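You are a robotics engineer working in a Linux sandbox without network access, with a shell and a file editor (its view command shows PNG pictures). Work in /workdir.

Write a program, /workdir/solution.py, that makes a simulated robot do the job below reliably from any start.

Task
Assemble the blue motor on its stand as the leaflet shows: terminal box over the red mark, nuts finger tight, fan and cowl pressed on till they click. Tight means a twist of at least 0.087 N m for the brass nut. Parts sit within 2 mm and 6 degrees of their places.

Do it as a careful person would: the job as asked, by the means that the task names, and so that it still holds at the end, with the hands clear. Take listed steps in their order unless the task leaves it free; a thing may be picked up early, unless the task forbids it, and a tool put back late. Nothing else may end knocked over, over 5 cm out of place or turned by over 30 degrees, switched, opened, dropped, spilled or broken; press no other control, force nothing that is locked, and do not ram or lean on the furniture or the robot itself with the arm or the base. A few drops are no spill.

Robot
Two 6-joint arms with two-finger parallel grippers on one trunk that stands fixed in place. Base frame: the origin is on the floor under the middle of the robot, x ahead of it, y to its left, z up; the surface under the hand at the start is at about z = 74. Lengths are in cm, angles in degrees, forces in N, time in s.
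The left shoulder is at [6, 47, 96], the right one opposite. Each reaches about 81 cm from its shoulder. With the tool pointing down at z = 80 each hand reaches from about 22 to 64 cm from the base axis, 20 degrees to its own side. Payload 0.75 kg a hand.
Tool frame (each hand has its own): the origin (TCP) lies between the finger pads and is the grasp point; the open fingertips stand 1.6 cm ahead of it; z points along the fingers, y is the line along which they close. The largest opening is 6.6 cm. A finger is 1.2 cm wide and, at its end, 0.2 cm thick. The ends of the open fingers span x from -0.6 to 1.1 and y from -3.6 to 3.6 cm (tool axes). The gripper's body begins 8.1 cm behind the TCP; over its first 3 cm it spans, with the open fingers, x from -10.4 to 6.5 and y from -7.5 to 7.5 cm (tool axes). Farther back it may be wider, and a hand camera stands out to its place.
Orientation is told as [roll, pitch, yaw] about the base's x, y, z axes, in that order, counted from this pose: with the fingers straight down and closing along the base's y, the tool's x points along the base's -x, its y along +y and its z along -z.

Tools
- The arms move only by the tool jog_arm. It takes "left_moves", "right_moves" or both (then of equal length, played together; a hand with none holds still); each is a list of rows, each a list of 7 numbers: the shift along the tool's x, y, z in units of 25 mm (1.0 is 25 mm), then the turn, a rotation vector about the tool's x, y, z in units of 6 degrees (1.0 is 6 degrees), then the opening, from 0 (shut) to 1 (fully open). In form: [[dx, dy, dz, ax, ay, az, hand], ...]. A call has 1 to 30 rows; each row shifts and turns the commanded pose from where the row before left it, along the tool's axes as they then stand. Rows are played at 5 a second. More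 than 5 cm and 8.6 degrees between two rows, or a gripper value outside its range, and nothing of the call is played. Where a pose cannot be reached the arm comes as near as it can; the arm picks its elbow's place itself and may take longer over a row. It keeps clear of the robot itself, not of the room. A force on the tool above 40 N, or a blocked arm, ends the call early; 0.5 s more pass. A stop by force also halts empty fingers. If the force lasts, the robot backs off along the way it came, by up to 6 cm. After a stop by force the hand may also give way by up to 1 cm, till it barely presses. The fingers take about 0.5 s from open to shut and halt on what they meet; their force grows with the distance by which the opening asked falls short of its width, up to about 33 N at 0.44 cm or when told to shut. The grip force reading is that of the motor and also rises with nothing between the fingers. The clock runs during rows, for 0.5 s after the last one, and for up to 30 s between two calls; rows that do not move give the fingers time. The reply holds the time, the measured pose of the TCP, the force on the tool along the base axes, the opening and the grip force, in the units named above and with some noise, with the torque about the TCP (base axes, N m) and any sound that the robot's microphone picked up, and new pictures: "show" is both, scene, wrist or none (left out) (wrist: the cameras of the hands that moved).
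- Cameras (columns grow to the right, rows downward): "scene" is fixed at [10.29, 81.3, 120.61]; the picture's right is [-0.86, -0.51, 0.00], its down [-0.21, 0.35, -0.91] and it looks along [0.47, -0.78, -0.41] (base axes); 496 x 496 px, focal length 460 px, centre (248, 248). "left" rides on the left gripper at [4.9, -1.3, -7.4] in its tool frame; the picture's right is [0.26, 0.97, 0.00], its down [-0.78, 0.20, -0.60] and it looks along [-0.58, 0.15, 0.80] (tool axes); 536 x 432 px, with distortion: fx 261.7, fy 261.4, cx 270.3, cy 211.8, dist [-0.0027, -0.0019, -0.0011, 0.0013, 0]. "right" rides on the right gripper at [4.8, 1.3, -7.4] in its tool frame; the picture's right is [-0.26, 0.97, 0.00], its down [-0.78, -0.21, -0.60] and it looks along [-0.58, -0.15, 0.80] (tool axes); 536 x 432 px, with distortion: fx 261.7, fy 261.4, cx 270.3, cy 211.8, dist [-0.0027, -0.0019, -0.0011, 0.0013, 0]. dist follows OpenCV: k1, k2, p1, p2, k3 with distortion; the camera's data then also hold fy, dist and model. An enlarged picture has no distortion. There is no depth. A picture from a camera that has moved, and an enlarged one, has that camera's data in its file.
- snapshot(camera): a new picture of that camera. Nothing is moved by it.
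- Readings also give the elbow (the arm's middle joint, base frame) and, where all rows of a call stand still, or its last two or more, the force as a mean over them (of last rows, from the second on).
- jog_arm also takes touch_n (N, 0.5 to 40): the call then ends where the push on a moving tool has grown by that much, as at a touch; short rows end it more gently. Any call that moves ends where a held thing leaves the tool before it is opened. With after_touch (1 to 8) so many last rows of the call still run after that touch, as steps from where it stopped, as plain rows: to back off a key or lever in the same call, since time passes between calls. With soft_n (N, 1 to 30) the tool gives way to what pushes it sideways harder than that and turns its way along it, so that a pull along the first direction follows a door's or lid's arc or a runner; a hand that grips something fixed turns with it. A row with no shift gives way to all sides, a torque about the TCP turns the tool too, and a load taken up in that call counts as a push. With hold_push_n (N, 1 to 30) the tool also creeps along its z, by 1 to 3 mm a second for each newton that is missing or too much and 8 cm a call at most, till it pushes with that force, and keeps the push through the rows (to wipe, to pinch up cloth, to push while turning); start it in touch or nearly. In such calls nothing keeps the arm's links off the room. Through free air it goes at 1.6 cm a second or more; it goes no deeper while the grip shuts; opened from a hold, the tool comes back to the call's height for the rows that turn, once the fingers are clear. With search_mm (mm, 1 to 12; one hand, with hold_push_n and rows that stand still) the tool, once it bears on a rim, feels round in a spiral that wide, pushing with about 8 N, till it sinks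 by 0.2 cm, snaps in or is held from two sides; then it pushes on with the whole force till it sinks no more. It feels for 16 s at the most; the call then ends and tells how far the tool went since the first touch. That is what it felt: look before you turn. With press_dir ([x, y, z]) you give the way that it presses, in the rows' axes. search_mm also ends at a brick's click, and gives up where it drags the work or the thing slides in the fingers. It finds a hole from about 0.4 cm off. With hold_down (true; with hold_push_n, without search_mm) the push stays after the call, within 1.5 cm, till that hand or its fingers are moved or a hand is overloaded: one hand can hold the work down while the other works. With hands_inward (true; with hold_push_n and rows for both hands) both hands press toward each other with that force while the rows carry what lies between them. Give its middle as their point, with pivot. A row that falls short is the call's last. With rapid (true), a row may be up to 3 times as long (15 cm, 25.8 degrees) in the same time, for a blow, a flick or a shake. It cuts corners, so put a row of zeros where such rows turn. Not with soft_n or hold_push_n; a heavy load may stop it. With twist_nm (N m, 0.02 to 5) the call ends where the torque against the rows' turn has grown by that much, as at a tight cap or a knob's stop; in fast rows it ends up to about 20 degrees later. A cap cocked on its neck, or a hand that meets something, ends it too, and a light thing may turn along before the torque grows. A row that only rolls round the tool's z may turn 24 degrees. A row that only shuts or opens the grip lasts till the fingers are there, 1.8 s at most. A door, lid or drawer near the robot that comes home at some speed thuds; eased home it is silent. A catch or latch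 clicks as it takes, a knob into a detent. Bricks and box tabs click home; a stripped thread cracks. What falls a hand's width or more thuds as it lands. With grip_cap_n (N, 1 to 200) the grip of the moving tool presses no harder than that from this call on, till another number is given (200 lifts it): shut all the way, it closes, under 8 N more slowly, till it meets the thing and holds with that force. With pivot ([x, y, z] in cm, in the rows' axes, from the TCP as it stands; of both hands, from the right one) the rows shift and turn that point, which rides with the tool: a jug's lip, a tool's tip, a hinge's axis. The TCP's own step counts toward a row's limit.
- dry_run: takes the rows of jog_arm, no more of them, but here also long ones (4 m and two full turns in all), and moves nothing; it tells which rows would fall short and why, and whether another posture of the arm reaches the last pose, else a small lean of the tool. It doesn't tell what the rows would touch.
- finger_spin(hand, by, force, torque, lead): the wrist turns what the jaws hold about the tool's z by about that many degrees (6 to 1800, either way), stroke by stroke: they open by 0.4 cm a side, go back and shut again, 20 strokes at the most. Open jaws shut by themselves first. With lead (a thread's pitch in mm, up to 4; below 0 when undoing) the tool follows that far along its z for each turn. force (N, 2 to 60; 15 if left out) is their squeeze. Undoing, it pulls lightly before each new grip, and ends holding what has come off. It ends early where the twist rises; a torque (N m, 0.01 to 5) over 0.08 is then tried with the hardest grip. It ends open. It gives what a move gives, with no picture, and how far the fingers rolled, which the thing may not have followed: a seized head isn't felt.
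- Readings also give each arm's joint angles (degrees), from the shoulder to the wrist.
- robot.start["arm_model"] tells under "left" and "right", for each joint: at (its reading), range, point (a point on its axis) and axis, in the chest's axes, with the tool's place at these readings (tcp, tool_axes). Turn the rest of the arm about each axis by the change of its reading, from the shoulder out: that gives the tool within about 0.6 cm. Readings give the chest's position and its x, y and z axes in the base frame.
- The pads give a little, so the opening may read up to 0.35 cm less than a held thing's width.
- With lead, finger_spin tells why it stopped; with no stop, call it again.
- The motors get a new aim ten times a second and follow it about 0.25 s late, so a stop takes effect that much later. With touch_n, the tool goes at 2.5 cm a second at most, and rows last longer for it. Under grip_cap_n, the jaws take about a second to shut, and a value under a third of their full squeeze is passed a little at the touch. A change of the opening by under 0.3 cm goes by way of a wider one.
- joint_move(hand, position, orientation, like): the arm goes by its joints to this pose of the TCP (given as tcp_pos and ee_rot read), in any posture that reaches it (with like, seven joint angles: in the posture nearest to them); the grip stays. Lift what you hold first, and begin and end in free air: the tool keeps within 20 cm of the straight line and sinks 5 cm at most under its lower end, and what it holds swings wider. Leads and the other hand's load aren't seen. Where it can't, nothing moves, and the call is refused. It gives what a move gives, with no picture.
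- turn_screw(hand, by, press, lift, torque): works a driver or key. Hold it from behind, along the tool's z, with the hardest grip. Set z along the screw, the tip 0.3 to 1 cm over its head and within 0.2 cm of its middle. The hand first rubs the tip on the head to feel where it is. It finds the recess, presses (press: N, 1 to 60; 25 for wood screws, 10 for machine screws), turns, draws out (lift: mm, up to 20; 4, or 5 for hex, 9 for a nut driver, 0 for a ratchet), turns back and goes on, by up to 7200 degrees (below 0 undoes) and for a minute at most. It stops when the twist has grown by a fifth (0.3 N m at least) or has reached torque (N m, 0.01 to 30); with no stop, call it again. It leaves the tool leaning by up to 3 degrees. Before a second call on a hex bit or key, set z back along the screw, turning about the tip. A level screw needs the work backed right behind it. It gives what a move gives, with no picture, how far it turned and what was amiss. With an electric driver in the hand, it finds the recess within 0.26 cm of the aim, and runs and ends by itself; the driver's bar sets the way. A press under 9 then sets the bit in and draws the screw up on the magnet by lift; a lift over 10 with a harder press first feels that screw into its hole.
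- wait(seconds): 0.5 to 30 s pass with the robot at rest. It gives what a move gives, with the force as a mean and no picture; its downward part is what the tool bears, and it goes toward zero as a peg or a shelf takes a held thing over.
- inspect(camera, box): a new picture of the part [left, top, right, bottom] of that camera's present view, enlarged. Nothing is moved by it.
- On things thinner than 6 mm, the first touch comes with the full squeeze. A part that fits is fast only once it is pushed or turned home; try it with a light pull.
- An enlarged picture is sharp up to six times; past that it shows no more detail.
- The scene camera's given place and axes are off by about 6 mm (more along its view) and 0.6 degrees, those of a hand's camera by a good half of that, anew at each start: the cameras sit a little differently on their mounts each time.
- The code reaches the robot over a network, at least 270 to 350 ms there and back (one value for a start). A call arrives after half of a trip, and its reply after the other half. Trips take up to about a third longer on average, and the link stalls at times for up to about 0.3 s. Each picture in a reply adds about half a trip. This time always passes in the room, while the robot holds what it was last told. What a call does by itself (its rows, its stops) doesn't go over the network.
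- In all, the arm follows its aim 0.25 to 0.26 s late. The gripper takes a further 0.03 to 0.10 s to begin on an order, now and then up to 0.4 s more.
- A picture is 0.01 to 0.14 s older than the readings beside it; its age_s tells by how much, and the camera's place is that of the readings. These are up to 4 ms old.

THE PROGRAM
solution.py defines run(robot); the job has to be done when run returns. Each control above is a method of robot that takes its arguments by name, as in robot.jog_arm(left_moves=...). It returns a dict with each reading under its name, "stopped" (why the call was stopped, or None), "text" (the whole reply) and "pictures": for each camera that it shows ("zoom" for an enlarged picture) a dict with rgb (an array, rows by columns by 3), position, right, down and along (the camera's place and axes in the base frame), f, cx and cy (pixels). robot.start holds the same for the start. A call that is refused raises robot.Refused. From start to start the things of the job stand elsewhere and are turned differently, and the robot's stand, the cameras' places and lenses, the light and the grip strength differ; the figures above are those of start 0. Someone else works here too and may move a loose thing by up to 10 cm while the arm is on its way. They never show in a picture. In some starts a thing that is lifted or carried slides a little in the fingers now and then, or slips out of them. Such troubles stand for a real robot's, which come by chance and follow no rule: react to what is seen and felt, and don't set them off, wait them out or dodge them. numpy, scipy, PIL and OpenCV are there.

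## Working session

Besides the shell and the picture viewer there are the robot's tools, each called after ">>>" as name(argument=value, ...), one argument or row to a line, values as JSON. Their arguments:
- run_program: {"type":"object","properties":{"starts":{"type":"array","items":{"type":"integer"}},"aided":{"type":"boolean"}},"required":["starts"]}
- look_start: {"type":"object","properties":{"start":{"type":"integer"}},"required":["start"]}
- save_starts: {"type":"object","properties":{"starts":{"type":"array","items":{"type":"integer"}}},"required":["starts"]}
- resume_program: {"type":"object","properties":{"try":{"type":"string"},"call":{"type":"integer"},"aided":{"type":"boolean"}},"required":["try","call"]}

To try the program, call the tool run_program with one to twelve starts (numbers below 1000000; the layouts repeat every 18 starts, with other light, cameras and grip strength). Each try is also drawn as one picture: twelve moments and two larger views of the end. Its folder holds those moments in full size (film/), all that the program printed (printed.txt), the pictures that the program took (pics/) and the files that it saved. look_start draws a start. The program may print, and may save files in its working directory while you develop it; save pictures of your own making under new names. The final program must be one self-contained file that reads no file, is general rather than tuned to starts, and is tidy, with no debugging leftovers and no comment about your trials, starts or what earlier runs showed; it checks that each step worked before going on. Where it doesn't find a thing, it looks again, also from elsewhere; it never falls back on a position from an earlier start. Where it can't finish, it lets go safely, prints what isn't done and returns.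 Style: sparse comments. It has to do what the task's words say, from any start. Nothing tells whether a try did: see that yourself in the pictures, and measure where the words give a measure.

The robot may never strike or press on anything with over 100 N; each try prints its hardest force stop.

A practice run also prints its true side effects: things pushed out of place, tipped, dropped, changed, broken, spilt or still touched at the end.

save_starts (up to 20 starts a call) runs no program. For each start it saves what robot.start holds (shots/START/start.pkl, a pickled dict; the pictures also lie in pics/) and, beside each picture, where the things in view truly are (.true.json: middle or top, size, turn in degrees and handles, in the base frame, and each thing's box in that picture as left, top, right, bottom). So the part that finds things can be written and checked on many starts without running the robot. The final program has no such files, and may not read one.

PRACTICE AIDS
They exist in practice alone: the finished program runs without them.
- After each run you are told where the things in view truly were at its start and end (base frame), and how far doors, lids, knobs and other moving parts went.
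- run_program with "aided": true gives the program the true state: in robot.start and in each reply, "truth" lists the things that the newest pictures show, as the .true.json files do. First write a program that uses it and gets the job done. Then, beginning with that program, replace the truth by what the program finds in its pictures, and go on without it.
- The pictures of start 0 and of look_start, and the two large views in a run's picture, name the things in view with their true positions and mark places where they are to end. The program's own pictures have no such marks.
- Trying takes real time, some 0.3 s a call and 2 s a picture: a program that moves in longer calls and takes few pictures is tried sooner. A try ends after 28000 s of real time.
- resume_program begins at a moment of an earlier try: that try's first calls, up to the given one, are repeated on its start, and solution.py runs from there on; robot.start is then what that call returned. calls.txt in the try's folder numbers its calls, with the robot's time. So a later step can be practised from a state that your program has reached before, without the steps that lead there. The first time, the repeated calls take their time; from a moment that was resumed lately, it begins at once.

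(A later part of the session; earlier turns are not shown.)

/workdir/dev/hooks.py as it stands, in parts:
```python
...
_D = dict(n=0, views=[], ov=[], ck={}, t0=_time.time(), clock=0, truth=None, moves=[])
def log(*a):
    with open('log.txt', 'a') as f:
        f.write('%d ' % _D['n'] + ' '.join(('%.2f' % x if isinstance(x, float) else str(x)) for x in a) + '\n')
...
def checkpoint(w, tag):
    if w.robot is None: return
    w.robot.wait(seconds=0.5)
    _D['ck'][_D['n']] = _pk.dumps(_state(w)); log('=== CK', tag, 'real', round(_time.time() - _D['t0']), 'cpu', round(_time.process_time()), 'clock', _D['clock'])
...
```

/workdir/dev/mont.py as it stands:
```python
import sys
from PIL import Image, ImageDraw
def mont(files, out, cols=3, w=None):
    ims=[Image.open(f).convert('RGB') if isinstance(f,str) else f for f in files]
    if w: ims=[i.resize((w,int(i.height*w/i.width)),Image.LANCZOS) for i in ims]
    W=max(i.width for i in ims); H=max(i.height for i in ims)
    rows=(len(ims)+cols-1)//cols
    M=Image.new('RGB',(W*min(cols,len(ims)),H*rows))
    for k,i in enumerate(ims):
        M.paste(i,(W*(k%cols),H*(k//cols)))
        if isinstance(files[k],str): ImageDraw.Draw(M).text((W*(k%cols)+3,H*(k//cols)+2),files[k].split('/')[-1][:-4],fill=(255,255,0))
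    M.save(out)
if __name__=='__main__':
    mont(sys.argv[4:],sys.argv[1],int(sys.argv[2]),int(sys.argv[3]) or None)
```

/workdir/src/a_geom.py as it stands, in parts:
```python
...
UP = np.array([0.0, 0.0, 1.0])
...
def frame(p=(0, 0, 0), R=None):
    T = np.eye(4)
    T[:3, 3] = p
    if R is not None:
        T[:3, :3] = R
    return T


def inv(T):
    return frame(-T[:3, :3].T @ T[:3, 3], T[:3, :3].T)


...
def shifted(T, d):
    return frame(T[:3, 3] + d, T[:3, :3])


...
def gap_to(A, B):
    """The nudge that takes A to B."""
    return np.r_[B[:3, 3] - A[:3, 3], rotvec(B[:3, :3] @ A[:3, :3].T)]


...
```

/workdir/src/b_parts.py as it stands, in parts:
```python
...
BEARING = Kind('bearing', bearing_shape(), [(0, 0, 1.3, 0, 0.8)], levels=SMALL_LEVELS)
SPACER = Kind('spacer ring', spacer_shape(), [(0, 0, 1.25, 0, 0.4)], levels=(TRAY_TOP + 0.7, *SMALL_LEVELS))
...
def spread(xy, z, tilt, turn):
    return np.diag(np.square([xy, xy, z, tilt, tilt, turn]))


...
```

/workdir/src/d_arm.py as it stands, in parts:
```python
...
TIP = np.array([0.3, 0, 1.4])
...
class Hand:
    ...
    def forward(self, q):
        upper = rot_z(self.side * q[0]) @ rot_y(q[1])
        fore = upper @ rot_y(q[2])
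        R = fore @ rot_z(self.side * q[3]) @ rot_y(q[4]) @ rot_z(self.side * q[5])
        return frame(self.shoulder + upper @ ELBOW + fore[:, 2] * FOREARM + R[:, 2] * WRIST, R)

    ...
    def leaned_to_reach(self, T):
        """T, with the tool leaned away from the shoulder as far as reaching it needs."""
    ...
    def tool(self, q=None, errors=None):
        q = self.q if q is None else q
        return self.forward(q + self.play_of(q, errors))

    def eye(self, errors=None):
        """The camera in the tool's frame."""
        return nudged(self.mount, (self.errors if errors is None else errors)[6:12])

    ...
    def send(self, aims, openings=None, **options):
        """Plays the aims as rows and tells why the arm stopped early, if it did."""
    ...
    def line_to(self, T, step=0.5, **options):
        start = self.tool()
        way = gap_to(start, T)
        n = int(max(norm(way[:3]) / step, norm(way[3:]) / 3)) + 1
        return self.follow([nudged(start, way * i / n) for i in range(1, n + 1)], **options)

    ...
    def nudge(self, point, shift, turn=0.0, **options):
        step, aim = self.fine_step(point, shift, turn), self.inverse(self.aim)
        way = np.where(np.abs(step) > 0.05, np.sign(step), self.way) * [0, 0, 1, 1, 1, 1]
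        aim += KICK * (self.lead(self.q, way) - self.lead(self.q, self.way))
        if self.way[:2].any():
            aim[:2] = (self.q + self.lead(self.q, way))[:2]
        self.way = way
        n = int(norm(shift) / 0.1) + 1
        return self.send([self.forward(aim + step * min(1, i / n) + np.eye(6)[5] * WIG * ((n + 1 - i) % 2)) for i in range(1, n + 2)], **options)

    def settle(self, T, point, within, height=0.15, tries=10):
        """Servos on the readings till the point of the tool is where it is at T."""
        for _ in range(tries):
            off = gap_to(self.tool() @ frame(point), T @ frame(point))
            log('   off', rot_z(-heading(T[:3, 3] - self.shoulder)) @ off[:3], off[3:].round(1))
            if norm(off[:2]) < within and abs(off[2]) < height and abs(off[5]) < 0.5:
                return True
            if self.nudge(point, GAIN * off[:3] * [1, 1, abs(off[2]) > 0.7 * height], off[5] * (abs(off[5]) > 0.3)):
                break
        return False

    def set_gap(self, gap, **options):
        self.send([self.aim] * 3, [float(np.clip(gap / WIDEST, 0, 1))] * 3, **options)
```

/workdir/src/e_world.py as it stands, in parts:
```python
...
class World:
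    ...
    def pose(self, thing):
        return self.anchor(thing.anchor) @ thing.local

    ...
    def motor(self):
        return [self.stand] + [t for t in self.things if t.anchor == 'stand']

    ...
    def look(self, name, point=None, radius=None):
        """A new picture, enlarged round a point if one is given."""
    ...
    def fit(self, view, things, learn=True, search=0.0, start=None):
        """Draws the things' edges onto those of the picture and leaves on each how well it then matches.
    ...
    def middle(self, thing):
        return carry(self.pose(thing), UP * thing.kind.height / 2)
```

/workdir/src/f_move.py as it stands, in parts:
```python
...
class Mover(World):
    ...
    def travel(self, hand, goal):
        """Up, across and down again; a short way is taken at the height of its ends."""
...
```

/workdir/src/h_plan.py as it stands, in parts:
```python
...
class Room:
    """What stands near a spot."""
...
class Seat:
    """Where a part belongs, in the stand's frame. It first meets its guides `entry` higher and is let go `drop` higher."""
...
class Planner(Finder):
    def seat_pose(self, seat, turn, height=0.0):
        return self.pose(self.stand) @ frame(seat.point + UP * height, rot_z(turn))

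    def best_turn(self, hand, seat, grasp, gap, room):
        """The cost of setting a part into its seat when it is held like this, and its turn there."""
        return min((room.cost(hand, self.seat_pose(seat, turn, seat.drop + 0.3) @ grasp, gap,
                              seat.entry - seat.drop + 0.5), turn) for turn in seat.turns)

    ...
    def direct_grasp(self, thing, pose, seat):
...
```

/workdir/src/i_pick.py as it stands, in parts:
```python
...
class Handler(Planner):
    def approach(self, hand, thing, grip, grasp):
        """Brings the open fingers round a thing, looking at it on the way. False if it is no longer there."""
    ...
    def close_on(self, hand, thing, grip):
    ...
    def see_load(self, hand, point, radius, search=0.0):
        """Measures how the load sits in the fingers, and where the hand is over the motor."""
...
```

```bash
cd /workdir && cat src/g_survey.py src/h_plan.py src/i_pick.py src/z_main.py build.py dev/hooks.py dev/x3.py dev/off.py dev/ov.py
```

```text
# ---------------------------------------------------------------- finding things

class Finder(Mover):
    """Calibrates the arms on the stand and finds the parts."""

    def see_fingers(self, hand):
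        view = self.look(hand.name, carry(hand.tool(), [0.3, 0, 0.8]), 4.5)
        view.free[:] = 1
        fingers = self.fingers(hand)
        accept = self.fit(view, fingers, search=0.9)
        if min(finger.match for finger in fingers) > 0.45:
            accept()

    def stand_sightings(self):
        """Likely poses of the stand, from one picture after another."""
        middle = np.array([48.0, 3.0, DECK])
        for thing in self.detect(self.look('scene', middle, 22), STAND, middle, 24, 2, least=0.4):
            yield thing.local
        for y in (10, -10, 28, -28):
            spot = middle * [1, 0, 1] + [0, y, 0]
            hand = self.nearest_hand(spot)
            self.face(hand, spot, 30)
            for thing in self.detect(self.look(hand.name), STAND, spot, 20, 2, least=0.35):
                yield thing.local

    def see_stand(self, hand, first):
        view = self.look(hand.name, carry(self.pose(self.stand), UP * 2), 11 if first else 9)
        best = (0.42, None)
        for twist, roll in ((0, 0), (4, 0), (-4, 0), (0, 4), (0, -4), (3, 3), (3, -3), (-3, 3), (-3, -3))[:9 if first else 1]:
            start = np.zeros(len(self.x))
            start[SLOT[hand.name]][[3, 5]] = twist, roll
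            accept = self.fit(view, self.motor(), search=3.5 if first else 0.8, start=start)
            if self.stand.match > best[0]:
                best = (self.stand.match, accept)
        log('stand', hand.name, best[0], self.stand.match)
        if best[1]:
            best[1]()
        return best[1] is not None

    def calibrate(self, hand):
        good = 0
        for lean, turn, roll in ((5, 0, 0), (5, 25, 0), (15, 50, 15), (32, 0, 0), (15, -50, -15), (-10, -20, 10)):
            self.face(hand, carry(self.pose(self.stand), UP * 2), 24, lean, turn, roll)
            good += self.see_stand(hand, first=not good) or (good and self.see_stand(hand, first=True))
        log('errors', hand.name, hand.errors[:15], 'stand', self.pose(self.stand)[:3, 3], heading(self.pose(self.stand)[:, 0]))
        return good >= 4

    def find_stand(self):
        for hand in self.hands.values():
            self.see_fingers(hand)
        x, cov = self.x.copy(), self.cov.copy()
        for pose in self.stand_sightings():
            self.stand_guess = frame([*pose[:2, 3], DECK], rot_z(heading(pose[:, 0])))
            if all(self.calibrate(hand) for hand in self.hands.values()):
                return
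            self.x[:], self.cov = x, cov.copy()
        raise Trouble('the stand was not found')

    def lacking(self, kind):
        return NEEDED[kind] - sum(thing.kind is kind for thing in self.things)

    def is_new(self, view, thing):
        """Whether what was seen is something else than a piece of a known thing."""
        middle, eye = self.middle(thing), view.pose[:3, 3]
        ray = middle + np.outer(np.arange(-3, 15, 0.3), unit(eye - middle))
        for other in [self.stand] + self.things:
            depth = distance_to_cylinders(carry(inv(self.pose(other)), ray), other.kind.bulk).min(1)
            if depth[10] < -0.3 or (thing.kind.span < 1 and other is not self.stand and depth.min() < 0.2):
                return False
            if other.kind is thing.kind and norm(self.middle(other) - middle) < 1.3 * thing.kind.radius:
                return False
        return True

    def gather(self, view, kinds, centre, radius, fallen=False):
        for kind in kinds:
            if self.lacking(kind):
                least = 0.6 if kind.span > 3 else 0.82 if kind is WASHER else 0.7
                for thing in self.detect(view, kind, centre, radius, NEEDED[kind] + 2 * (kind.span < 1), fallen, least):
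                    if self.lacking(kind) and self.is_new(view, thing):
                        self.things.append(thing)

    def survey(self):
        stand = self.pose(self.stand)[:3, 3] - 3 * UP
        large = [kind for kind in NEEDED if kind.span > 1]
        for x, y in ((-10, -20), (6, -20), (-3, -36), (8, 0), (-14, 0), (8, 18), (-10, 24), (9, 32)):
            if any(map(self.lacking, large)):
                spot = stand + [x, y, 0]
                hand = self.hands['right' if y < 0 else 'left']
                self.face(hand, spot, 28)
                self.gather(self.look(hand.name), large, spot, 20)
        rings = [self.middle(thing) for thing in self.things if thing.kind in (BEARING, SPACER)]
        for turn in (0, 30, -30):
            if rings and (self.lacking(NUT) or self.lacking(WASHER)):
                hand = self.nearest_hand(rings[0])
                self.face(hand, np.mean(rings, 0), 24, 5, turn)
                for spot in rings:
                    self.gather(self.look(hand.name, spot, 8), (BEARING, SPACER, NUT, WASHER), spot, 8)
        self.trays = [(*self.middle(t)[:2], 3.2, BENCH, TRAY_TOP) for t in self.things
                      if t.kind.span < 2 and t.local[2, 3] > BENCH + 0.5]
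        self.bench = np.concatenate([carry(self.pose(t), t.kind.cloud)[:, :2] for t in self.things + [self.stand]])
        log('lacking', [(k.name, self.lacking(k)) for k in NEEDED if self.lacking(k)])

    def sees(self, hand, thing, search):
        """Looks whether a thing still lies where it did, and sharpens its pose."""
        view = self.look(hand.name, self.middle(thing), 1.15 * thing.kind.span + search + 0.6)
        thing.doubt = spread(search / 2, 0.08, 0.3, 6)
        accept = self.fit(view, [thing], learn=False, search=search)
        log('sees', thing.kind.name, thing.match, thing.tint, thing.seen)
        if thing.match < 0.55 or thing.tint < 0.4:
            keep(self, view, [thing], 'NOT SEEN')
            return False
        accept()
        return True


# ---------------------------------------------------------------- choosing a grasp

ALL_ROUND = range(0, 360, 15)
LEANS = (0, 4, 8, 12, 16, 20, 25, 30, 35, 40, 45)


class Grip:
    """A place to pinch a part: its middle, its width, and how low the fingertips may go."""

    def __init__(self, point, width, floor, depth=0.25, yaws=ALL_ROUND, leans=LEANS, slack=0.9, cost=0):
        self.point, self.width, self.floor, self.depth = np.array(point, float), width, floor, depth
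        self.yaws, self.leans, self.gap, self.cost = yaws, leans, width + slack, cost

    def pose(self, yaw, lean):
        """The tool in the part's frame."""
        R = attitude(yaw, lean)
        pad = np.array([0.3 + 0.3 * math.sin(math.radians(lean)) * (self.depth < 0.5), 0, 1.58 - self.depth])
        T = frame(self.point - R @ pad, R)
        return shifted(T, UP * max(0, self.floor - carry(T, FINGER_POINTS[:6])[:, 2].min()))


GRIPS = {SPACER: [Grip((0, 0, 0.25), 2.5, 0.05, 0.15)],
         BEARING: [Grip((0, 0, 0.55), 2.6, 0.3)],
         ROTOR: [Grip((0, 0, 10.9), 1.0, 9.8, 1.0, slack=1.6)],
         STATOR: [Grip((5.1, 0, 3.9), 3.9, 2.2, 1.2, (0, 180), slack=1.2)],
         SHIELD: [Grip((0, 0, 1.5), 3.6, 1.0, 0.45)],
         WASHER: [Grip((0, 0, 0.1), 1.4, -0.45)],
         NUT: [Grip((0, 0, 0.65), 1.2, 0.2, 0.4, range(0, 360, 60))],
         FAN: [Grip((0, 0, 1.7), 1.8, 1.3, 0.35)],
         COWL: [Grip((0, 0, 3.65), 3.0, 3.25, 0.35)],
         CAPACITOR: [Grip((0, 0, 4.7), 2.5, 4.1, 0.5)]}


def upright_cylinders(kind, T):
    """Cylinders that cover a part at T."""
    rows = []
    for x, y, radius, z0, z1 in kind.bulk:
        if abs(T[2, 2]) > 0.95:
            a, b = carry(T, [(x, y, z0), (x, y, z1)])
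            rows.append((*(a + b)[:2] / 2, radius, min(a[2], b[2]), max(a[2], b[2])))
        else:
            for c in carry(T, [(x, y, z) for z in np.linspace(z0, z1, int((z1 - z0) / radius) + 3)[1:-1]]):
                rows.append((*c[:2], radius, c[2] - radius, c[2] + radius))
    return np.array(rows)


def finger_points(gap):
    one = FINGER_POINTS + [0, gap / 2, 0]
    return np.r_[one, one * [1, -1, 1]]


def distance_to_body(points):
    out = np.maximum(BODY[:, 0] - points[:, None], points[:, None] - BODY[:, 1])
    return np.linalg.norm(np.maximum(out, 0), axis=2).min(initial=9)


class Room:
    """What stands near a spot."""

    def __init__(self, world, spot, without):
        things = [t for t in [world.stand] + world.things if t is not without and t.anchor not in world.hands]
        solids = np.concatenate([upright_cylinders(t.kind, world.pose(t)) for t in things] +
                                [world.trays + [(0, 0, 500, 0, BENCH)]])
        cloud = np.concatenate([carry(world.pose(t), t.kind.cloud) for t in things])
        self.solids = solids[np.hypot(*(solids[:, :2] - spot[:2]).T) - solids[:, 2] < 15]
        self.cloud = cloud[(np.hypot(*(cloud[:, :2] - spot[:2]).T) < 22) & (cloud[:, 2] > BENCH + 2)]

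    def round(self, points):
        return distance_to_cylinders(points, self.solids).min()

    def cost(self, hand, T, gap, rise):
        """How awkward it is for the hand to come straight down to T; infinite if it cannot."""
        if not (hand.reaches(T, 59.3) and hand.reaches(shifted(T, UP * rise), 59.3)):
            return math.inf
        body = min(distance_to_body(carry(inv(T), self.cloud)), carry(T, BODY_CORNERS)[:, 2].min() - TRAY_TOP)
        fingers = self.round(carry(T, finger_points(gap))) if body > 0.4 else 0
        if fingers < 0.1:
            return math.inf
        q = hand.inverse(T)
        return (angle_between(T[:3, 2], -UP) / 12 + abs(q[5]) / 70 + abs(q[3]) / 70 + max(0, 30 - q[4]) / 10 +
                max(0, hand.stretch(shifted(T, UP * rise)) - 57.5) / 4 + 5 * max(0, 0.6 - fingers) + max(0, 1.5 - body))


class Seat:
    """Where a part belongs, in the stand's frame. It first meets its guides `entry` higher and is let go `drop` higher."""

    def __init__(self, kind, z, entry, drop=0.0, at=(0, 0)):
        self.kind, self.point, self.entry, self.drop = kind, np.array([*at, z], float), entry, drop
        self.turns = range(0, 360, kind.period if kind in (STATOR, SHIELD) else 15)


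class Planner(Finder):
    def seat_pose(self, seat, turn, height=0.0):
        return self.pose(self.stand) @ frame(seat.point + UP * height, rot_z(turn))

    def best_turn(self, hand, seat, grasp, gap, room):
        """The cost of setting a part into its seat when it is held like this, and its turn there."""
        return min((room.cost(hand, self.seat_pose(seat, turn, seat.drop + 0.3) @ grasp, gap,
                              seat.entry - seat.drop + 0.5), turn) for turn in seat.turns)

    def grasps(self, thing, pose, room):
        """All ways to take up a thing that lies at pose: cost, hand, grip and the tool in the thing's frame."""
        found = []
        for hand in self.hands.values():
            if norm(hand.shoulder[:2] - pose[:2, 3]) < 82:
                for grip in GRIPS[thing.kind]:
                    for lean in grip.leans:
                        for yaw in grip.yaws:
                            grasp = grip.pose(yaw, lean)
                            cost = grip.cost + room.cost(hand, pose @ grasp, grip.gap, 2.5)
                            if cost < math.inf:
                                found.append((cost, hand, grip, grasp))
        return sorted(found, key=lambda f: f[0])

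    def direct_grasp(self, thing, pose, seat):
        best, there, known = (math.inf,), Room(self, self.seat_pose(seat, 0)[:3, 3], thing), {}
        for cost, hand, grip, grasp in self.grasps(thing, pose, Room(self, pose[:3, 3], thing)):
            if cost < best[0]:
                key = (hand, grip, *grasp[2].round(2), round(heading(grasp[:, 1])) % seat.turns.step)
                if key not in known:
                    known[key] = self.best_turn(hand, seat, grasp, grip.width + 0.5, there)[0]
                if cost + known[key] < best[0]:
                    best = (cost + known[key], hand, grip, grasp)
        return best


# ---------------------------------------------------------------- taking and setting down

class Handler(Planner):
    def approach(self, hand, thing, grip, grasp):
        """Brings the open fingers round a thing, looking at it on the way. False if it is no longer there."""
        def target(rise):
            return shifted(self.pose(thing) @ grasp, UP * rise)

        before = self.middle(thing)
        top = carry(self.pose(thing), thing.kind.cloud)[:, 2].max()
        hover = top + 1.0 - carry(target(0), finger_points(grip.gap))[:, 2].min()
        hand.opening = 1.0
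        self.travel(self.use(hand), self.climb(hand, target(0), max(OVERHEAD, top + 4))[-1])
        if not self.sees(hand, thing, 1.2) or norm(self.middle(thing) - before) > 1.2:
            return False
        hand.opening = min(1.0, (grip.gap + 0.6) / WIDEST)
        self.travel(hand, hand.leaned_to_reach(target(hover)))
        hand.settle(hand.leaned_to_reach(target(hover)), TIP, 0.15)
        if not self.sees(hand, thing, 0.5):
            return False
        hand.opening = grip.gap / WIDEST
        hand.slide(target(0.3))
        hand.settle(target(0), TIP, 0.06)
        log('at grasp', gap_to(hand.tool() @ frame(TIP), target(0) @ frame(TIP)))
        return True

    def close_on(self, hand, thing, grip):
        pose = self.pose(thing)
        hand.set_gap(0)
        log('gap', hand.gap, 'for', grip.width)
        if not grip.width - 0.5 < hand.gap < grip.width + 0.2:
            hand.set_gap(grip.gap)
            return False
        local = inv(hand.tool()) @ pose
        thing.anchor, thing.local = hand.name, shifted(local, [0, -carry(local, grip.point)[1], 0])
        hand.load = thing
        return True

    def see_load(self, hand, point, radius, search=0.0):
        """Measures how the load sits in the fingers, and where the hand is over the motor."""
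        thing = hand.load
        thing.doubt = np.diag(np.square([0.08, 0.08, 0.06, 1.5, 2, 1.5]))
        view = self.look(hand.name, point, radius)
        accept = self.fit(view, [thing] + self.motor(), search=search)
        if thing.match > 0.45:
            accept()
        else:
            keep(self, view, [thing] + self.motor(), 'LOAD %.2f' % thing.match)
        return thing.match > 0.45


class Fitter(Handler):
    pass
"""build.py [final] | [exp.py] [run call]"""
import sys,glob,pickle,zlib,base64,re
src=''.join(open(f).read() for f in sorted(glob.glob('/workdir/src/*.py')))
a=sys.argv[1:]
if a==['final']:
    src=''.join(l for l in src.splitlines(True) if not re.match(r'\s*(log|checkpoint|keep)\(',l))
else:
    src+=open('/workdir/dev/hooks.py').read()
    if a and a[0].endswith('.py'): src+='\n'+open(a.pop(0)).read()
    elif a: src+='\ndef experiment(robot, w): w.finish()\n'
    if a:
        d=glob.glob('/workdir/runs/%03d_*%s'%(int(a[0].split('s')[0]),'start'+a[0].split('s')[1] if 's' in a[0] else ''))[0]
        src+='\n_STATE = %r\n'%base64.b64encode(zlib.compress(pickle.load(open(d+'/log.pkl','rb'))['ck'][int(a[1])])).decode()
compile(src,'solution.py','exec'); open('/workdir/solution.py','w').write(src); print(len(src.splitlines()),'lines')


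# ================================================================ DEV HOOKS
import pickle as _pk, time as _time, traceback as _tb, base64 as _b64, zlib as _zl
np.set_printoptions(precision=2, suppress=True, linewidth=200)
_D = dict(n=0, views=[], ov=[], ck={}, t0=_time.time(), clock=0, truth=None, moves=[])
def log(*a):
    with open('log.txt', 'a') as f:
        f.write('%d ' % _D['n'] + ' '.join(('%.2f' % x if isinstance(x, float) else str(x)) for x in a) + '\n')
class _Robot:
    def __init__(s, r): s._r = r; s.start = r.start; s.Refused = r.Refused
    def __getattr__(s, name):
        def call(**k):
            _D['n'] += 1
            try: rep = getattr(s._r, name)(**k)
            except s.Refused as e:
                log('REFUSED', name, e); raise
            _D['clock'] = rep.get('clock', _D['clock']); _D['truth'] = rep.get('truth') or _D['truth']
            if 'left_tcp_pos' in rep:
                extra = [l for l in rep['text'].split('\n') if not l.startswith(('clock', 'left_', 'right_', 'chest', 'left joints allow', 'right joints allow', 'truth'))]
                if extra: log('  !', name, ' / '.join(extra)[:400])
            return rep
        return call
def overlay(w, view, things, scale=1):
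    im = cv2.resize(view.rgb, None, fx=scale, fy=scale, interpolation=cv2.INTER_CUBIC)
    into = inv(w.camera(view)); placed = [(t, into @ w.anchor(t.anchor, None, view.joints) @ t.local) for t in things]
    for k, (t, M) in enumerate(placed):
        rows, _ = view.edges_of(t.shape, M, [(o.shape, N) for o, N in placed if o is not t and o.kind])
        for a, b in np.rint((view.pixels(carry(M, rows[:, :3])) + .5) * scale - .5).astype(int):
            im[b:b + 2, a:a + 2] = (0, 255, 0) if k == 0 else (255, 0, 255)
    return im
def _thing(t): return dict(t.__dict__, kind=t.kind and t.kind.name, shape=None)
def _state(w):
    return dict(x=w.x.copy(), cov=w.cov.copy(), stand_guess=w.stand_guess, things=[_thing(t) for t in w.things],
                hands={n: {k: (w.things.index(v) if isinstance(v, Thing) else v) for k, v in h.__dict__.items() if k not in ('robot', 'errors', 'heard')} for n, h in w.hands.items()},
                rest={k: v for k, v in w.__dict__.items() if k not in ('robot', 'x', 'cov', 'hands', 'stand_guess', 'stand', 'things')})
def mkthing(d):
    K = {k.name: k for k in globals().values() if isinstance(k, Kind)}
    t = Thing(K[d['kind']], d['anchor'], d['local']); t.__dict__.update({k: v for k, v in d.items() if k not in ('kind', 'shape')}); return t
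def restore(cls, robot, s):
    w = cls.__new__(cls); w.robot = robot; w.x = s['x'].copy(); w.cov = s['cov'].copy(); w.stand_guess = s['stand_guess']
    w.stand = Thing(STAND, 'stand', np.eye(4)); w.things = [mkthing(d) for d in s['things']]; w.__dict__.update(s['rest']); w.hands = {}
    for n, d in s['hands'].items():
        h = w.hands[n] = Hand.__new__(Hand); h.__dict__.update(d); h.robot = robot; h.errors = w.x[SLOT[n]]; h.heard = ''
        if h.load is not None: h.load = w.things[h.load]
    return w
def checkpoint(w, tag):
    if w.robot is None: return
    w.robot.wait(seconds=0.5)
    _D['ck'][_D['n']] = _pk.dumps(_state(w)); log('=== CK', tag, 'real', round(_time.time() - _D['t0']), 'cpu', round(_time.process_time()), 'clock', _D['clock'])
def _wrap(cls, name):
    def deco(f):
        old = getattr(cls, name); setattr(cls, name, lambda *a, **k: f(old, *a, **k))
    return deco
def install():
    @_wrap(World, 'view')
    def _(old, w, name, picture):
        v = old(w, name, picture); v.n = _D['n']
        _D['views'].append(dict(n=v.n, name=name, pic={k: x for k, x in picture.items() if k != 'rgb'}, state=_pk.dumps(_state(w)), truth=_D['truth']))
        return v
    @_wrap(World, 'fit')
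    def _(old, w, view, things, *a, **k):
        acc = old(w, view, things, *a, **k)
        if _D.get('quiet'): return acc
        def accept():
            before = [w.pose(t) for t in things]; acc()
            txt = ' '.join('%s %.2f/%.2f' % (t.kind.name[:6] if t.kind else 'f', t.match, t.seen) for t in things if t.seen > 0.03 or t is things[0])
            log('  fit', view.name, txt, 'd', gap_to(before[0], w.pose(things[0])))
            keep(w, view, things, txt)
        return accept
    @_wrap(World, 'detect')
    def _(old, w, view, kind, *a, **k):
        _D['quiet'] = True; t0 = _time.time()
        try: found = old(w, view, kind, *a, **k)
        finally: _D['quiet'] = False
        if found:
            log('  detect', kind.name, [(t.local[:3, 3].round(1).tolist(), round(t.match, 2)) for t in found], '%.1fs' % (_time.time() - t0))
            keep(w, view, found, 'det ' + kind.name)
        return found
    @_wrap(Hand, 'send')
    def _(old, h, aims, *a, **k):
        why = old(h, aims, *a, **k)
        with open('moves.txt', 'a') as f:
            f.write('%d %s rows %d tcp %s lag %s q %s gap %.2f F %s M %s %s\n' % (_D['n'], h.name[0], len(aims), h.tool()[:3, 3], h.inverse(h.aim) - h.q, h.q.round(0), h.gap, h.force.round(0), h.torque, why or ''))
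        return why
def keep(w, view, things, txt=''):
    im = overlay(w, view, things); cv2.putText(im, '%d %s' % (view.n, txt), (3, 16), 0, 0.55, (255, 255, 0), 2)
    _D['ov'].append((view.n, txt, cv2.imencode('.jpg', im[..., ::-1], [1, 88])[1].tobytes()))
_run = globals().get('run')
def run(robot):
    install(); r = _Robot(robot)
    try:
        if 'experiment' in globals():
            w = None
            if _STATE:
                w = restore(Fitter, r, _pk.loads(_zl.decompress(_b64.b64decode(_STATE))))
                for h in w.hands.values(): h.take(robot.start)
            experiment(r, w)
        else: _run(r)
    except Exception:
        log(_tb.format_exc()); print(_tb.format_exc()[-900:])
    finally:
        log('END real', round(_time.time() - _D['t0']), 'cpu', round(_time.process_time()), 'clock', _D['clock'])
        _pk.dump({k: _D[k] for k in ('views', 'ov', 'ck')}, open('log.pkl', 'wb'))
_STATE = None
def experiment(robot, w):
    global KICK, WIG, GAIN
    for h in w.hands.values(): h.way = np.zeros(6)
    h = w.use(w.hands['left']); rng = np.random.default_rng(1); Z = rot_z(41)
    for KICK, WIG, GAIN in ((0, 1.2, 0.7), (np.array([0, 0, .15, .5, .4, .5]), 1.2, 0.7), (0, 0, 0.6)):
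        for T0 in (frame([44, 14, 92], attitude(-41, 0)), frame([54, 4, 93], attitude(-30, 25))) * 3:
            T = shifted(T0, rng.uniform(-.5, .5, 3)); w.travel(h, shifted(T, UP * .5)); n = _D['n']
            ok = h.settle(T, TIP, 0.04); n = _D['n'] - n
            h.nudge(TIP, -UP * 0.4); log('K', WIG, ok, n, 'after', Z @ gap_to(h.tool() @ frame(TIP), T @ frame(TIP))[:3])
"""offline replay helpers"""
import glob,pickle,time,os,sys
for _f in sorted(glob.glob('/workdir/src/*.py'))+['/workdir/dev/hooks.py']: exec(compile(open(_f).read(),_f,'exec'))
sys.path.insert(0,'/workdir/dev')
from ld import lab,mont,Image,picfiles
def log(*a): pass
class Run:
    def __init__(s,name):
        s.d=glob.glob('/workdir/runs/'+name)[0]; s.L=pickle.load(open(s.d+'/log.pkl','rb')); s.V={v['n']:v for v in s.L['views']}; s.F=picfiles(s.d,s.L)
    def world(s,n): return restore(Fitter,None,pickle.loads(s.V[n]['state'] if n in s.V else s.L['ck'][n]))
    def view(s,w,n):
        e=s.V[n]; st=pickle.loads(e['state'])
        for k,h in w.hands.items(): h.q,h.gap=st['hands'][k]['q'],st['hands'][k]['gap']
        f=s.F[n]; v=w.view(e['name'],dict(e['pic'],rgb=np.array(Image.open(f).convert('RGB')))); v.n=n; return v
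def truth_of(s):
    import re
    blk=open('/workdir/truth_all.txt').read().split('--- ')[1:][s%18]; out=[]
    for l in blk.strip().split('\n')[1:]:
        a=[eval(t) for t in re.findall(r'\[[^\]]*\]',l)]; out.append((l.split('[')[0].strip(),np.array(a[0]),float(l.split(']')[2].split()[0])))
    return out
class Fake: pass
def fresh(s):
    r=Fake(); r.start=pickle.load(open(f'/workdir/shots/{s}/start.pkl','rb')); return Fitter(r)
"""ov.py run from to [cols] [w] [filter] -> /tmp/a.png ; or ov.py run n1,n2,.."""
import sys,glob,pickle,io
from PIL import Image
sys.path.insert(0,'/workdir/dev'); from ld import *
a=sys.argv[1:]; d=glob.glob('/workdir/runs/%03d_*%s'%(int(a[0].split('s')[0]),'start'+a[0].split('s')[1] if 's' in a[0] else ''))[0]; L=pickle.load(open(d+'/log.pkl','rb')); O=L['ov']; F=picfiles(d,L)
if '-' in a[1]: lo,hi=map(int,a[1].split('-')); ns=range(lo,hi+1)
else: ns=list(map(int,a[1].split(',')))
sel={}
for n,t,b in O:
    if n in ns and (len(a)<5 or a[4] in t): sel[n,t if t.startswith('det') else '']=Image.open(io.BytesIO(b))
if len(a)<5:
  for n in ns:
    if not any(k[0]==n for k in sel):
        if n in F: sel[n,'']=lab(np.array(Image.open(F[n]).convert('RGB')),n)
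print(len(sel)); mont([sel[k] for k in sorted(sel)][:30],'/tmp/a.png',int(a[2]) if len(a)>2 else 4,int(a[3]) if len(a)>3 else 340)
```

View /workdir/start0/pics/000_scene.png

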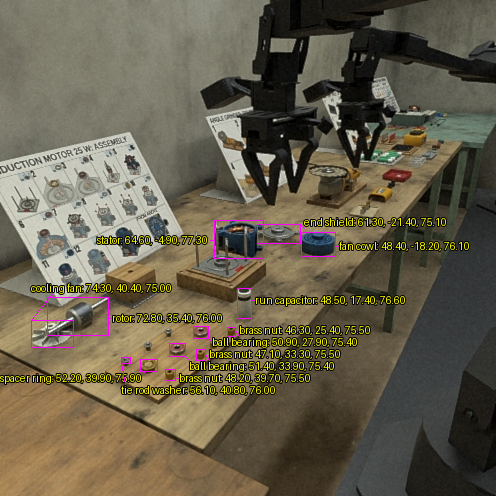

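```bash
cd /workdir && cat dev/map.py dev/ld.py && python dev/map.py 2>&1 | tail -3; ls runs runs/008_start4; head -22 truth_all.txt
```

```text
import re,numpy as np
from PIL import Image,ImageDraw
from mont import mont
ST=[(59.5,9),(44.7,5.5),(49.5,12.7),(45.8,-2.8),(45.5,9.9),(50.5,6),(49.5,13),(49.8,7.8),(43.8,6.7),(45,2.3),(45.2,-10.3),(50.5,11),(49,7.2),(52.9,14),(44.3,-5.2),(49.5,8.6),(48.8,7.8),(48.9,15.6)]
ims=[];S=3.2
def P(x,y): return (60-y)*S,(85-x)*S
for blk in open('/workdir/truth_all.txt').read().split('--- ')[1:]:
    L=blk.strip().split('\n'); s=int(L[0].split()[0]); im=Image.new('RGB',(int(110*S),int(68*S)),'white'); d=ImageDraw.Draw(im)
    def C(x,y,r,c,f=None): u,v=P(x,y); d.ellipse([u-r*S,v-r*S,u+r*S,v+r*S],outline=c,fill=f)
    C(6,47,59.5,'gray');C(6,-47,59.5,'gray'); x,y=ST[s]; d.rectangle([*P(x+7,y+7),*P(x-7,y-7)],outline='brown')
    for l in L[1:]:
        n=l.split('[')[0].strip(); a=[eval(t) for t in re.findall(r'\[[^\]]*\]',l)]
        col={'rotor':'red','stator':'blue','end shield':'gray','fan cowl':'cyan','cooling fan':'green','run capacitor':'black'}.get(n,'orange')
        C(a[0][0],a[0][1],a[1][0]/2,col,col)
    d.text((3,3),str(s),fill='black'); d.rectangle([0,0,im.width-1,im.height-1],outline='black'); ims.append(im)
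mont(ims,'/tmp/a.png',4)
import pickle,sys,numpy as np
sys.path.insert(0,'/workdir/dev')
from mont import mont
from PIL import Image, ImageDraw
def pics(d): return [e for e in pickle.load(open(d+'/log.pkl','rb')) if e['kind']!='move']
def lab(a,t):
    i=Image.fromarray(a); ImageDraw.Draw(i).text((3,3),str(t),fill=(255,255,0)); return i
def picfiles(d,L):
    import glob,os
    F=sorted((f for f in glob.glob(d+'/pics/*.png') if not os.path.basename(f).startswith('000')),key=lambda f:int(os.path.basename(f).split('_')[0]))
    V=[v['n'] for v in L['views'] if v['n']>0]
    if len(F)!=len(V): print('pics',len(F),'views',len(V))
    return dict(zip(V,F))
runs:
002_start0
003_start2
004_start2
005_start2
006_start2
007_start0
007_start10
007_start4
008_start4
009_start4
010_start4
011_start4
012_start4
013_start4
014_start4

runs/008_start4:
calls.txt
film
film.png
log.pkl
log.txt
moves.txt
pics
printed.txt
solution.py
--- 0 [35.87, 28.19, 103.5] [35.12, -3.14, 101.49] [0.01, -0.0, 96.0] [ 10.29  81.3  120.61] [ 0.4701 -0.7835 -0.4064] 459.7 261.7 (432, 536, 3) (496, 496, 3)
   rotor [72.8, 35.4, 76.0] [4.0, 4.0, 13.5] 0.0 90 [73.3, 78.7] 
   spacer ring [52.2, 39.9, 75.9] [2.5, 2.5, 0.4] -94.0 0 [75.7, 76.1] 
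   ball bearing [51.4, 33.9, 75.4] [2.6, 2.6, 0.8] -94.0 0 [75.0, 75.8] 
   ball bearing [50.9, 27.9, 75.4] [2.6, 2.6, 0.8] -94.0 0 [75.0, 75.8] 
   stator [64.6, -4.9, 77.3] [11.8, 10.6, 6.6] 96.0 0 [74.0, 80.6] 
   end shield [61.3, -21.4, 75.1] [8.9, 8.9, 2.1] -104.0 0 [74.0, 76.1] 
   run capacitor [48.5, 17.4, 76.6] [2.5, 2.5, 5.2] 70.0 0 [74.0, 79.2] 
   tie rod washer [56.1, 40.8, 76.0] [1.4, 1.4, 0.2] -94.0 0 [75.9, 76.1] 
   tie rod washer [55.7, 36.0, 76.0] [1.4, 1.4, 0.2] -94.0 0 [75.9, 76.1] 
   tie rod washer [55.4, 31.2, 76.0] [1.4, 1.4, 0.2] -94.0 0 [75.9, 76.1] 
   tie rod washer [55.0, 26.4, 76.0] [1.4, 1.4, 0.2] -94.0 0 [75.9, 76.1] 
   cooling fan [74.3, 40.4, 75.0] [6.8, 6.8, 2.1] -65.0 0 [74.0, 76.1] 
   fan cowl [48.4, -18.2, 76.1] [8.4, 8.4, 4.1] -112.0 0 [74.0, 78.1] 
   brass nut [48.2, 39.7, 75.5] [1.2, 1.4, 1.1] -107.0 0 [75.0, 76.1] 
   brass nut [46.3, 25.4, 75.5] [1.2, 1.4, 1.1] 108.0 0 [75.0, 76.1] 
   brass nut [47.1, 33.3, 75.5] [1.2, 1.4, 1.1] 111.0 0 [75.0, 76.1] 
--- 1 [44.37, 35.72, 100.77] [35.04, -3.39, 98.45] [0.0, 0.01, 96.01] [  5.49  87.99 109.19] [ 0.4487 -0.861  -0.2395] 591.7 261.7 (432, 536, 3) (496, 496, 3)
   rotor [56.7, 37.6, 76.0] [4.0, 4.0, 13.5] -174.0 90 [73.3, 78.7] 
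   spacer ring [32.7, 34.1, 75.9] [2.5, 2.5, 0.4] -88.0 0 [75.7, 76.1] 
   ball bearing [32.6, 28.1, 75.4] [2.6, 2.6, 0.8] -88.0 0 [75.0, 75.8] 
   ball bearing [32.8, 22.1, 75.4] [2.6, 2.6, 0.8] -88.0 0 [75.0, 75.8] 
```

View /tmp/a.png

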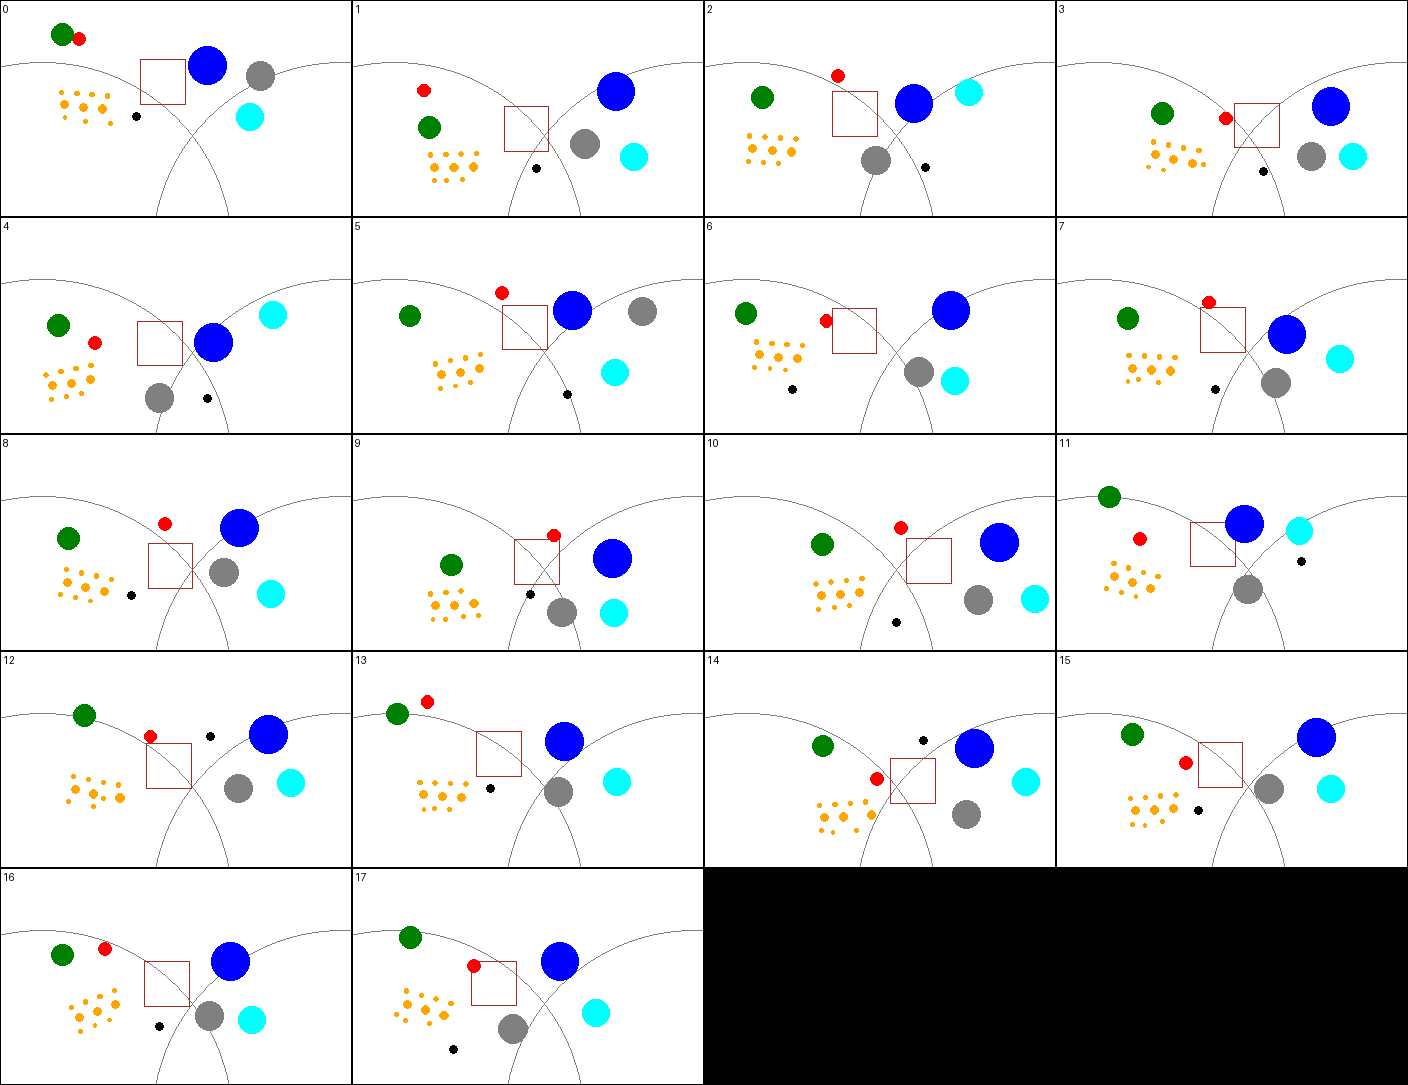

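```bash
cd /workdir && cat runs/008_start4/log.txt | cut -c1-220 | tail -32; sed -n '/^--- 4 /,/^--- 5 /p' truth_all.txt
```

```text
70 False
71   fit left stand 0.84/0.35 d [-0.01  0.01 -0.   -0.   -0.    0.  ]
80 rod at [ 0.35 -0.02  1.89] gap 0.00 settled False 8
90 rod at [0.39 0.14 1.75] gap 0.00 settled False 8
100 rod at [0.3  0.05 1.51] gap 0.49 settled False 8
110 rod at [-0.08  0.04  0.33] gap 0.49 settled False 8
120 rod at [0.25 0.07 1.09] gap 0.49 settled False 8
130 rod at [0.18 0.06 0.12] gap 0.49 settled False 8
140 rod at [ 0.36  0.08 -0.97] gap 0.49 settled False 8
150 rod at [-0.35  0.09  1.19] gap 0.49 settled False 8
160 rod at [-0.59  0.12  1.19] gap 0.00 settled False 8
170 rod at [-0.78  0.06  1.29] gap 0.00 settled False 8
180 rod at [-1.01  0.09  1.36] gap 0.00 settled False 8
190 rod at [0.29 0.07 1.21] gap 0.49 settled False 8
200 rod at [0.73 0.03 1.27] gap 0.49 settled False 8
210 rod at [ 1.3  -0.01  1.25] gap 0.00 settled False 8
214 rod at [ 1.23 -0.02  1.29] gap 0.00 settled True 2
227 stand left 0.82 0.82
227   fit left stand 0.82/0.19 d [-0.03  0.02 -0.   -0.    0.    0.  ]
228 press 0.20 [-0.01  0.12  0.09 -0.06 -0.15 -0.49] [ 1.92 -2.05  1.84] None
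229 press 0.40 [ 0.01  0.12  0.09 -0.2  -0.14 -0.41] [ 0.65 -1.29  9.02] None
230 press 0.60 [ 0.01  0.13  0.09 -0.47 -0.45 -0.31] [-0.63  0.32 12.57] None
231 press 0.80 [ 0.    0.13  0.1  -0.75 -0.73 -0.33] [-2.    1.65 15.72] None
232 press 1.00 [-0.01  0.14  0.09 -1.11 -1.08 -0.35] [-4.54  4.47 20.06] None
233 press 1.20 [-0.02  0.15  0.1  -1.61 -1.46 -0.38] [-6.12  5.81 22.81] None
234 press 1.40 [-0.02  0.15  0.1  -1.9  -1.59 -0.4 ] [-7.26  7.02 24.19] None
235 press 1.60 [-0.04  0.16  0.12 -2.4  -2.07 -0.34] [-9.07  8.82 27.87] None
236 press 1.20 [-0.04  0.16  0.13 -2.11 -1.93 -0.42] [-10.64  10.04  20.47] None
237 press 0.80 [-0.03  0.14  0.12 -1.32 -1.15 -0.37] [-7.66  7.11 12.49] None
238 press 0.40 [-0.03  0.13  0.13 -0.97 -0.8  -0.35] [-5.03  4.17  5.12] None
239 press 0.00 [-0.17  0.33  0.19  0.15  0.19 -0.48] [-4.85  4.7   1.1 ] None
240 END real 277 cpu 23 clock 380.30
--- 4 [33.94, 31.44, 111.67] [28.75, -2.31, 104.73] [-0.01, -0.01, 96.02] [ 24.27  96.91 114.45] [ 0.1224 -0.939  -0.3215] 547.9 261.7 (432, 536, 3) (496, 496, 3)
   rotor [45.7, 30.3, 80.7] [4.0, 4.0, 13.5] -137.0 0 [74.0, 87.5] 
   spacer ring [32.2, 43.7, 75.9] [2.5, 2.5, 0.4] -78.0 0 [75.7, 76.1] 
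   ball bearing [33.0, 37.7, 75.4] [2.6, 2.6, 0.8] -78.0 0 [75.0, 75.8] 
   ball bearing [34.2, 31.8, 75.4] [2.6, 2.6, 0.8] -78.0 0 [75.0, 75.8] 
   stator [45.7, -6.6, 77.3] [11.8, 10.6, 6.6] 56.0 0 [74.0, 80.6] 
   end shield [28.5, 10.2, 75.1] [8.9, 8.9, 2.1] -34.0 0 [74.0, 76.1] 
   run capacitor [28.4, -4.9, 76.6] [2.5, 2.5, 5.2] 180.0 0 [74.0, 79.2] 
   tie rod washer [35.7, 45.6, 76.0] [1.4, 1.4, 0.2] -78.0 0 [75.9, 76.1] 
   tie rod washer [36.7, 40.9, 76.0] [1.4, 1.4, 0.2] -78.0 0 [75.9, 76.1] 
   tie rod washer [37.6, 36.2, 76.0] [1.4, 1.4, 0.2] -78.0 0 [75.9, 76.1] 
   tie rod washer [38.6, 31.5, 76.0] [1.4, 1.4, 0.2] -78.0 0 [75.9, 76.1] 
   cooling fan [51.1, 41.8, 75.0] [6.8, 6.8, 2.1] -102.0 0 [74.0, 76.1] 
   fan cowl [54.4, -25.3, 76.1] [8.4, 8.4, 4.1] -66.0 0 [74.0, 78.1] 
   brass nut [27.9, 44.0, 75.5] [1.2, 1.4, 1.1] -78.0 0 [75.0, 76.1] 
   brass nut [28.8, 39.3, 75.5] [1.2, 1.4, 1.1] -61.0 0 [75.0, 76.1] 
   brass nut [29.8, 34.6, 75.5] [1.2, 1.4, 1.1] -44.0 0 [75.0, 76.1] 
--- 5 [35.43, 22.22, 105.98] [34.26, -7.89, 98.52] [-0.0, 0.01, 96.0] [  4.25  84.73 122.17] [ 0.4626 -0.792  -0.3985] 519.1 261.7 (432, 536, 3) (496, 496, 3)
```

```bash
cd /workdir && python - <<'E'
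import re
p='src/d_arm.py'; s=open(p).read()
s=s.replace("aim += KICK * (self.lead","aim += np.array([0, 0, 0.15, 0.5, 0.4, 0.5]) * (self.lead")
s=s.replace("""        return self.send([self.forward(aim + step * min(1, i / n) + np.eye(6)[5] * WIG * ((n + 1 - i) % 2)) for i in range(1, n + 2)], **options)
""","""        shiver = np.eye(6)[5] * 1.2
        return self.send([self.forward(aim + step * min(1, i / n) + shiver * ((n + 1 - i) % 2))
                          for i in range(1, n + 2)], **options)
""")
s=s.replace("GAIN * off","0.7 * off").replace("height=0.15, tries=10","height=0.15, tries=7")
open(p,'w').write(s)
p='src/i_pick.py'; s=open(p).read()
s=s.replace("hand.slide(target(0.3))","hand.line_to(target(0.2))").replace("hand.settle(target(0), TIP, 0.06)","hand.settle(target(0), TIP, 0.09, 0.1)")
s=s.replace("        hand.settle(hand.leaned_to_reach(target(hover)), TIP, 0.15)\n","")
s+='''
    def take_up(self, hand, thing, grip, grasp):
        if not (self.approach(hand, thing, grip, grasp) and self.close_on(hand, thing, grip)):
            return False
        hand.line_to(shifted(hand.tool(), UP * 2.5))
        return self.see_load(hand, self.middle(thing), thing.kind.span + 1, 0.4)
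'''
open(p,'w').write(s)
E
cat > dev/x4.py <<'E'
def tr(name):
    return [(t.get('middle') or t.get('centre') or t) for t in _D['truth'] or [] if name in str(t)]
def experiment(robot, w):
    for h in w.hands.values(): h.way = np.zeros(6)
    for seat in (Seat(SPACER, 0, 0.87, 0.75), Seat(BEARING, 0.4, 0.47, 0.15)):
        thing = next(t for t in w.things if t.kind is seat.kind and t.anchor == 'bench')
        t0 = _time.time(); cost, h, grip, grasp = w.direct_grasp(thing, w.pose(thing), seat); log('plan', cost, h.name, _time.time() - t0)
        log('take', w.take_up(h, thing, grip, grasp), gap_to(inv(grasp), thing.local))
        log(_D['truth'][0])
        _, turn = w.best_turn(h, seat, inv(thing.local), grip.width + 0.5, Room(w, w.seat_pose(seat, 0)[:3, 3], thing))
        target = lambda z: w.seat_pose(seat, turn, z) @ inv(thing.local)
        w.travel(h, target(seat.entry + 0.7))
        for k in range(2):
            w.see_load(h, w.seat_pose(seat, turn, seat.entry)[:3, 3], 4.5)
            h.settle(target(seat.entry + 0.35), thing.local[:3, 3], 0.07)
        checkpoint(w, 'hover')
        h.nudge(thing.local[:3, 3], gap_to(w.pose(thing), w.seat_pose(seat, turn, seat.drop))[:3] * UP)
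        log('down', gap_to(w.seat_pose(seat, turn), w.pose(thing)), h.force)
        w.see_load(h, w.seat_pose(seat, turn, seat.entry)[:3, 3], 3)
        h.set_gap(grip.width + 0.6)
        h.load, thing.anchor, thing.local, thing.doubt = None, 'stand', frame(seat.point), spread(0.1, 0.2, 2, 1)
        h.line_to(shifted(h.tool(), UP * 2.5))
        v = w.look(h.name, w.middle(thing), 3); w.fit(v, [thing] + [t for t in w.motor() if t is not thing])(); thing.doubt = None
        log('placed', gap_to(frame(seat.point), thing.local)); thing.local = frame(seat.point)
        checkpoint(w, 'placed')
E
python build.py dev/x4.py 8 61
```

```text
1425 lines
```

>>> resume_program(
  try="008_start4",
  call=61,
  aided=true,
)

```text
start 4: the program ran to its end; ended at 205 s after 46 calls; force stops 0; side effects: none; picture: runs/015_start4/film.png
truly, at the start (base frame, cm): rotor middle [45.7, 30.3, 80.7], turned -137.0 degrees; spacer ring middle [32.2, 43.7, 75.9], turned -78.0 degrees; ball bearing middle [33.0, 37.7, 75.4], turned -78.0 degrees; ball bearing middle [34.2, 31.8, 75.4], turned -78.0 degrees; stator middle [45.7, -6.6, 77.3], turned 56.0 degrees; end shield middle [28.5, 10.2, 75.1], turned -34.0 degrees; run capacitor middle [28.4, -4.9, 76.6], turned 180.0 degrees; tie rod washer middle [35.7, 45.6, 76.0], turned -78.0 degrees; tie rod washer middle [36.7, 40.9, 76.0], turned -78.0 degrees; tie rod washer middle [37.6, 36.2, 76.0], turned -78.0 degrees; tie rod washer middle [38.6, 31.5, 76.0], turned -78.0 degrees; cooling fan middle [51.1, 41.8, 75.0], turned -102.0 degrees; fan cowl middle [54.4, -25.3, 76.1], turned -66.0 degrees; brass nut middle [27.9, 44.0, 75.5], turned -78.0 degrees; brass nut middle [28.8, 39.3, 75.5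], turned -61.0 degrees; brass nut middle [29.8, 34.6, 75.5], turned -44.0 degrees
truly, at the end (base frame, cm): rotor middle [45.7, 30.3, 80.7], turned -137.0 degrees; spacer ring middle [44.6, 13.0, 78.3], turned -123.0 degrees; ball bearing middle [33.0, 37.7, 75.4], turned -78.0 degrees; ball bearing middle [44.6, 13.0, 78.9], turned -92.0 degrees; stator middle [45.7, -6.6, 77.3], turned 56.0 degrees; end shield middle [28.5, 10.2, 75.1], turned -34.0 degrees; run capacitor middle [28.4, -4.9, 76.6], turned 180.0 degrees; tie rod washer middle [35.7, 45.6, 76.0], turned -78.0 degrees; tie rod washer middle [36.7, 40.9, 76.0], turned -78.0 degrees; tie rod washer middle [37.6, 36.2, 76.0], turned -78.0 degrees; tie rod washer middle [38.6, 31.5, 76.0], turned -78.0 degrees; cooling fan middle [51.1, 41.8, 75.0], turned -102.0 degrees; fan cowl middle [54.4, -25.3, 76.1], turned -66.0 degrees; brass nut middle [27.9, 44.0, 75.5], turned -78.0 degrees; brass nut middle [28.8, 39.3, 75.5], turned -61.0 degrees; brass nut middle [29.8, 34.6, 75.5], turned -44.0 degrees
```

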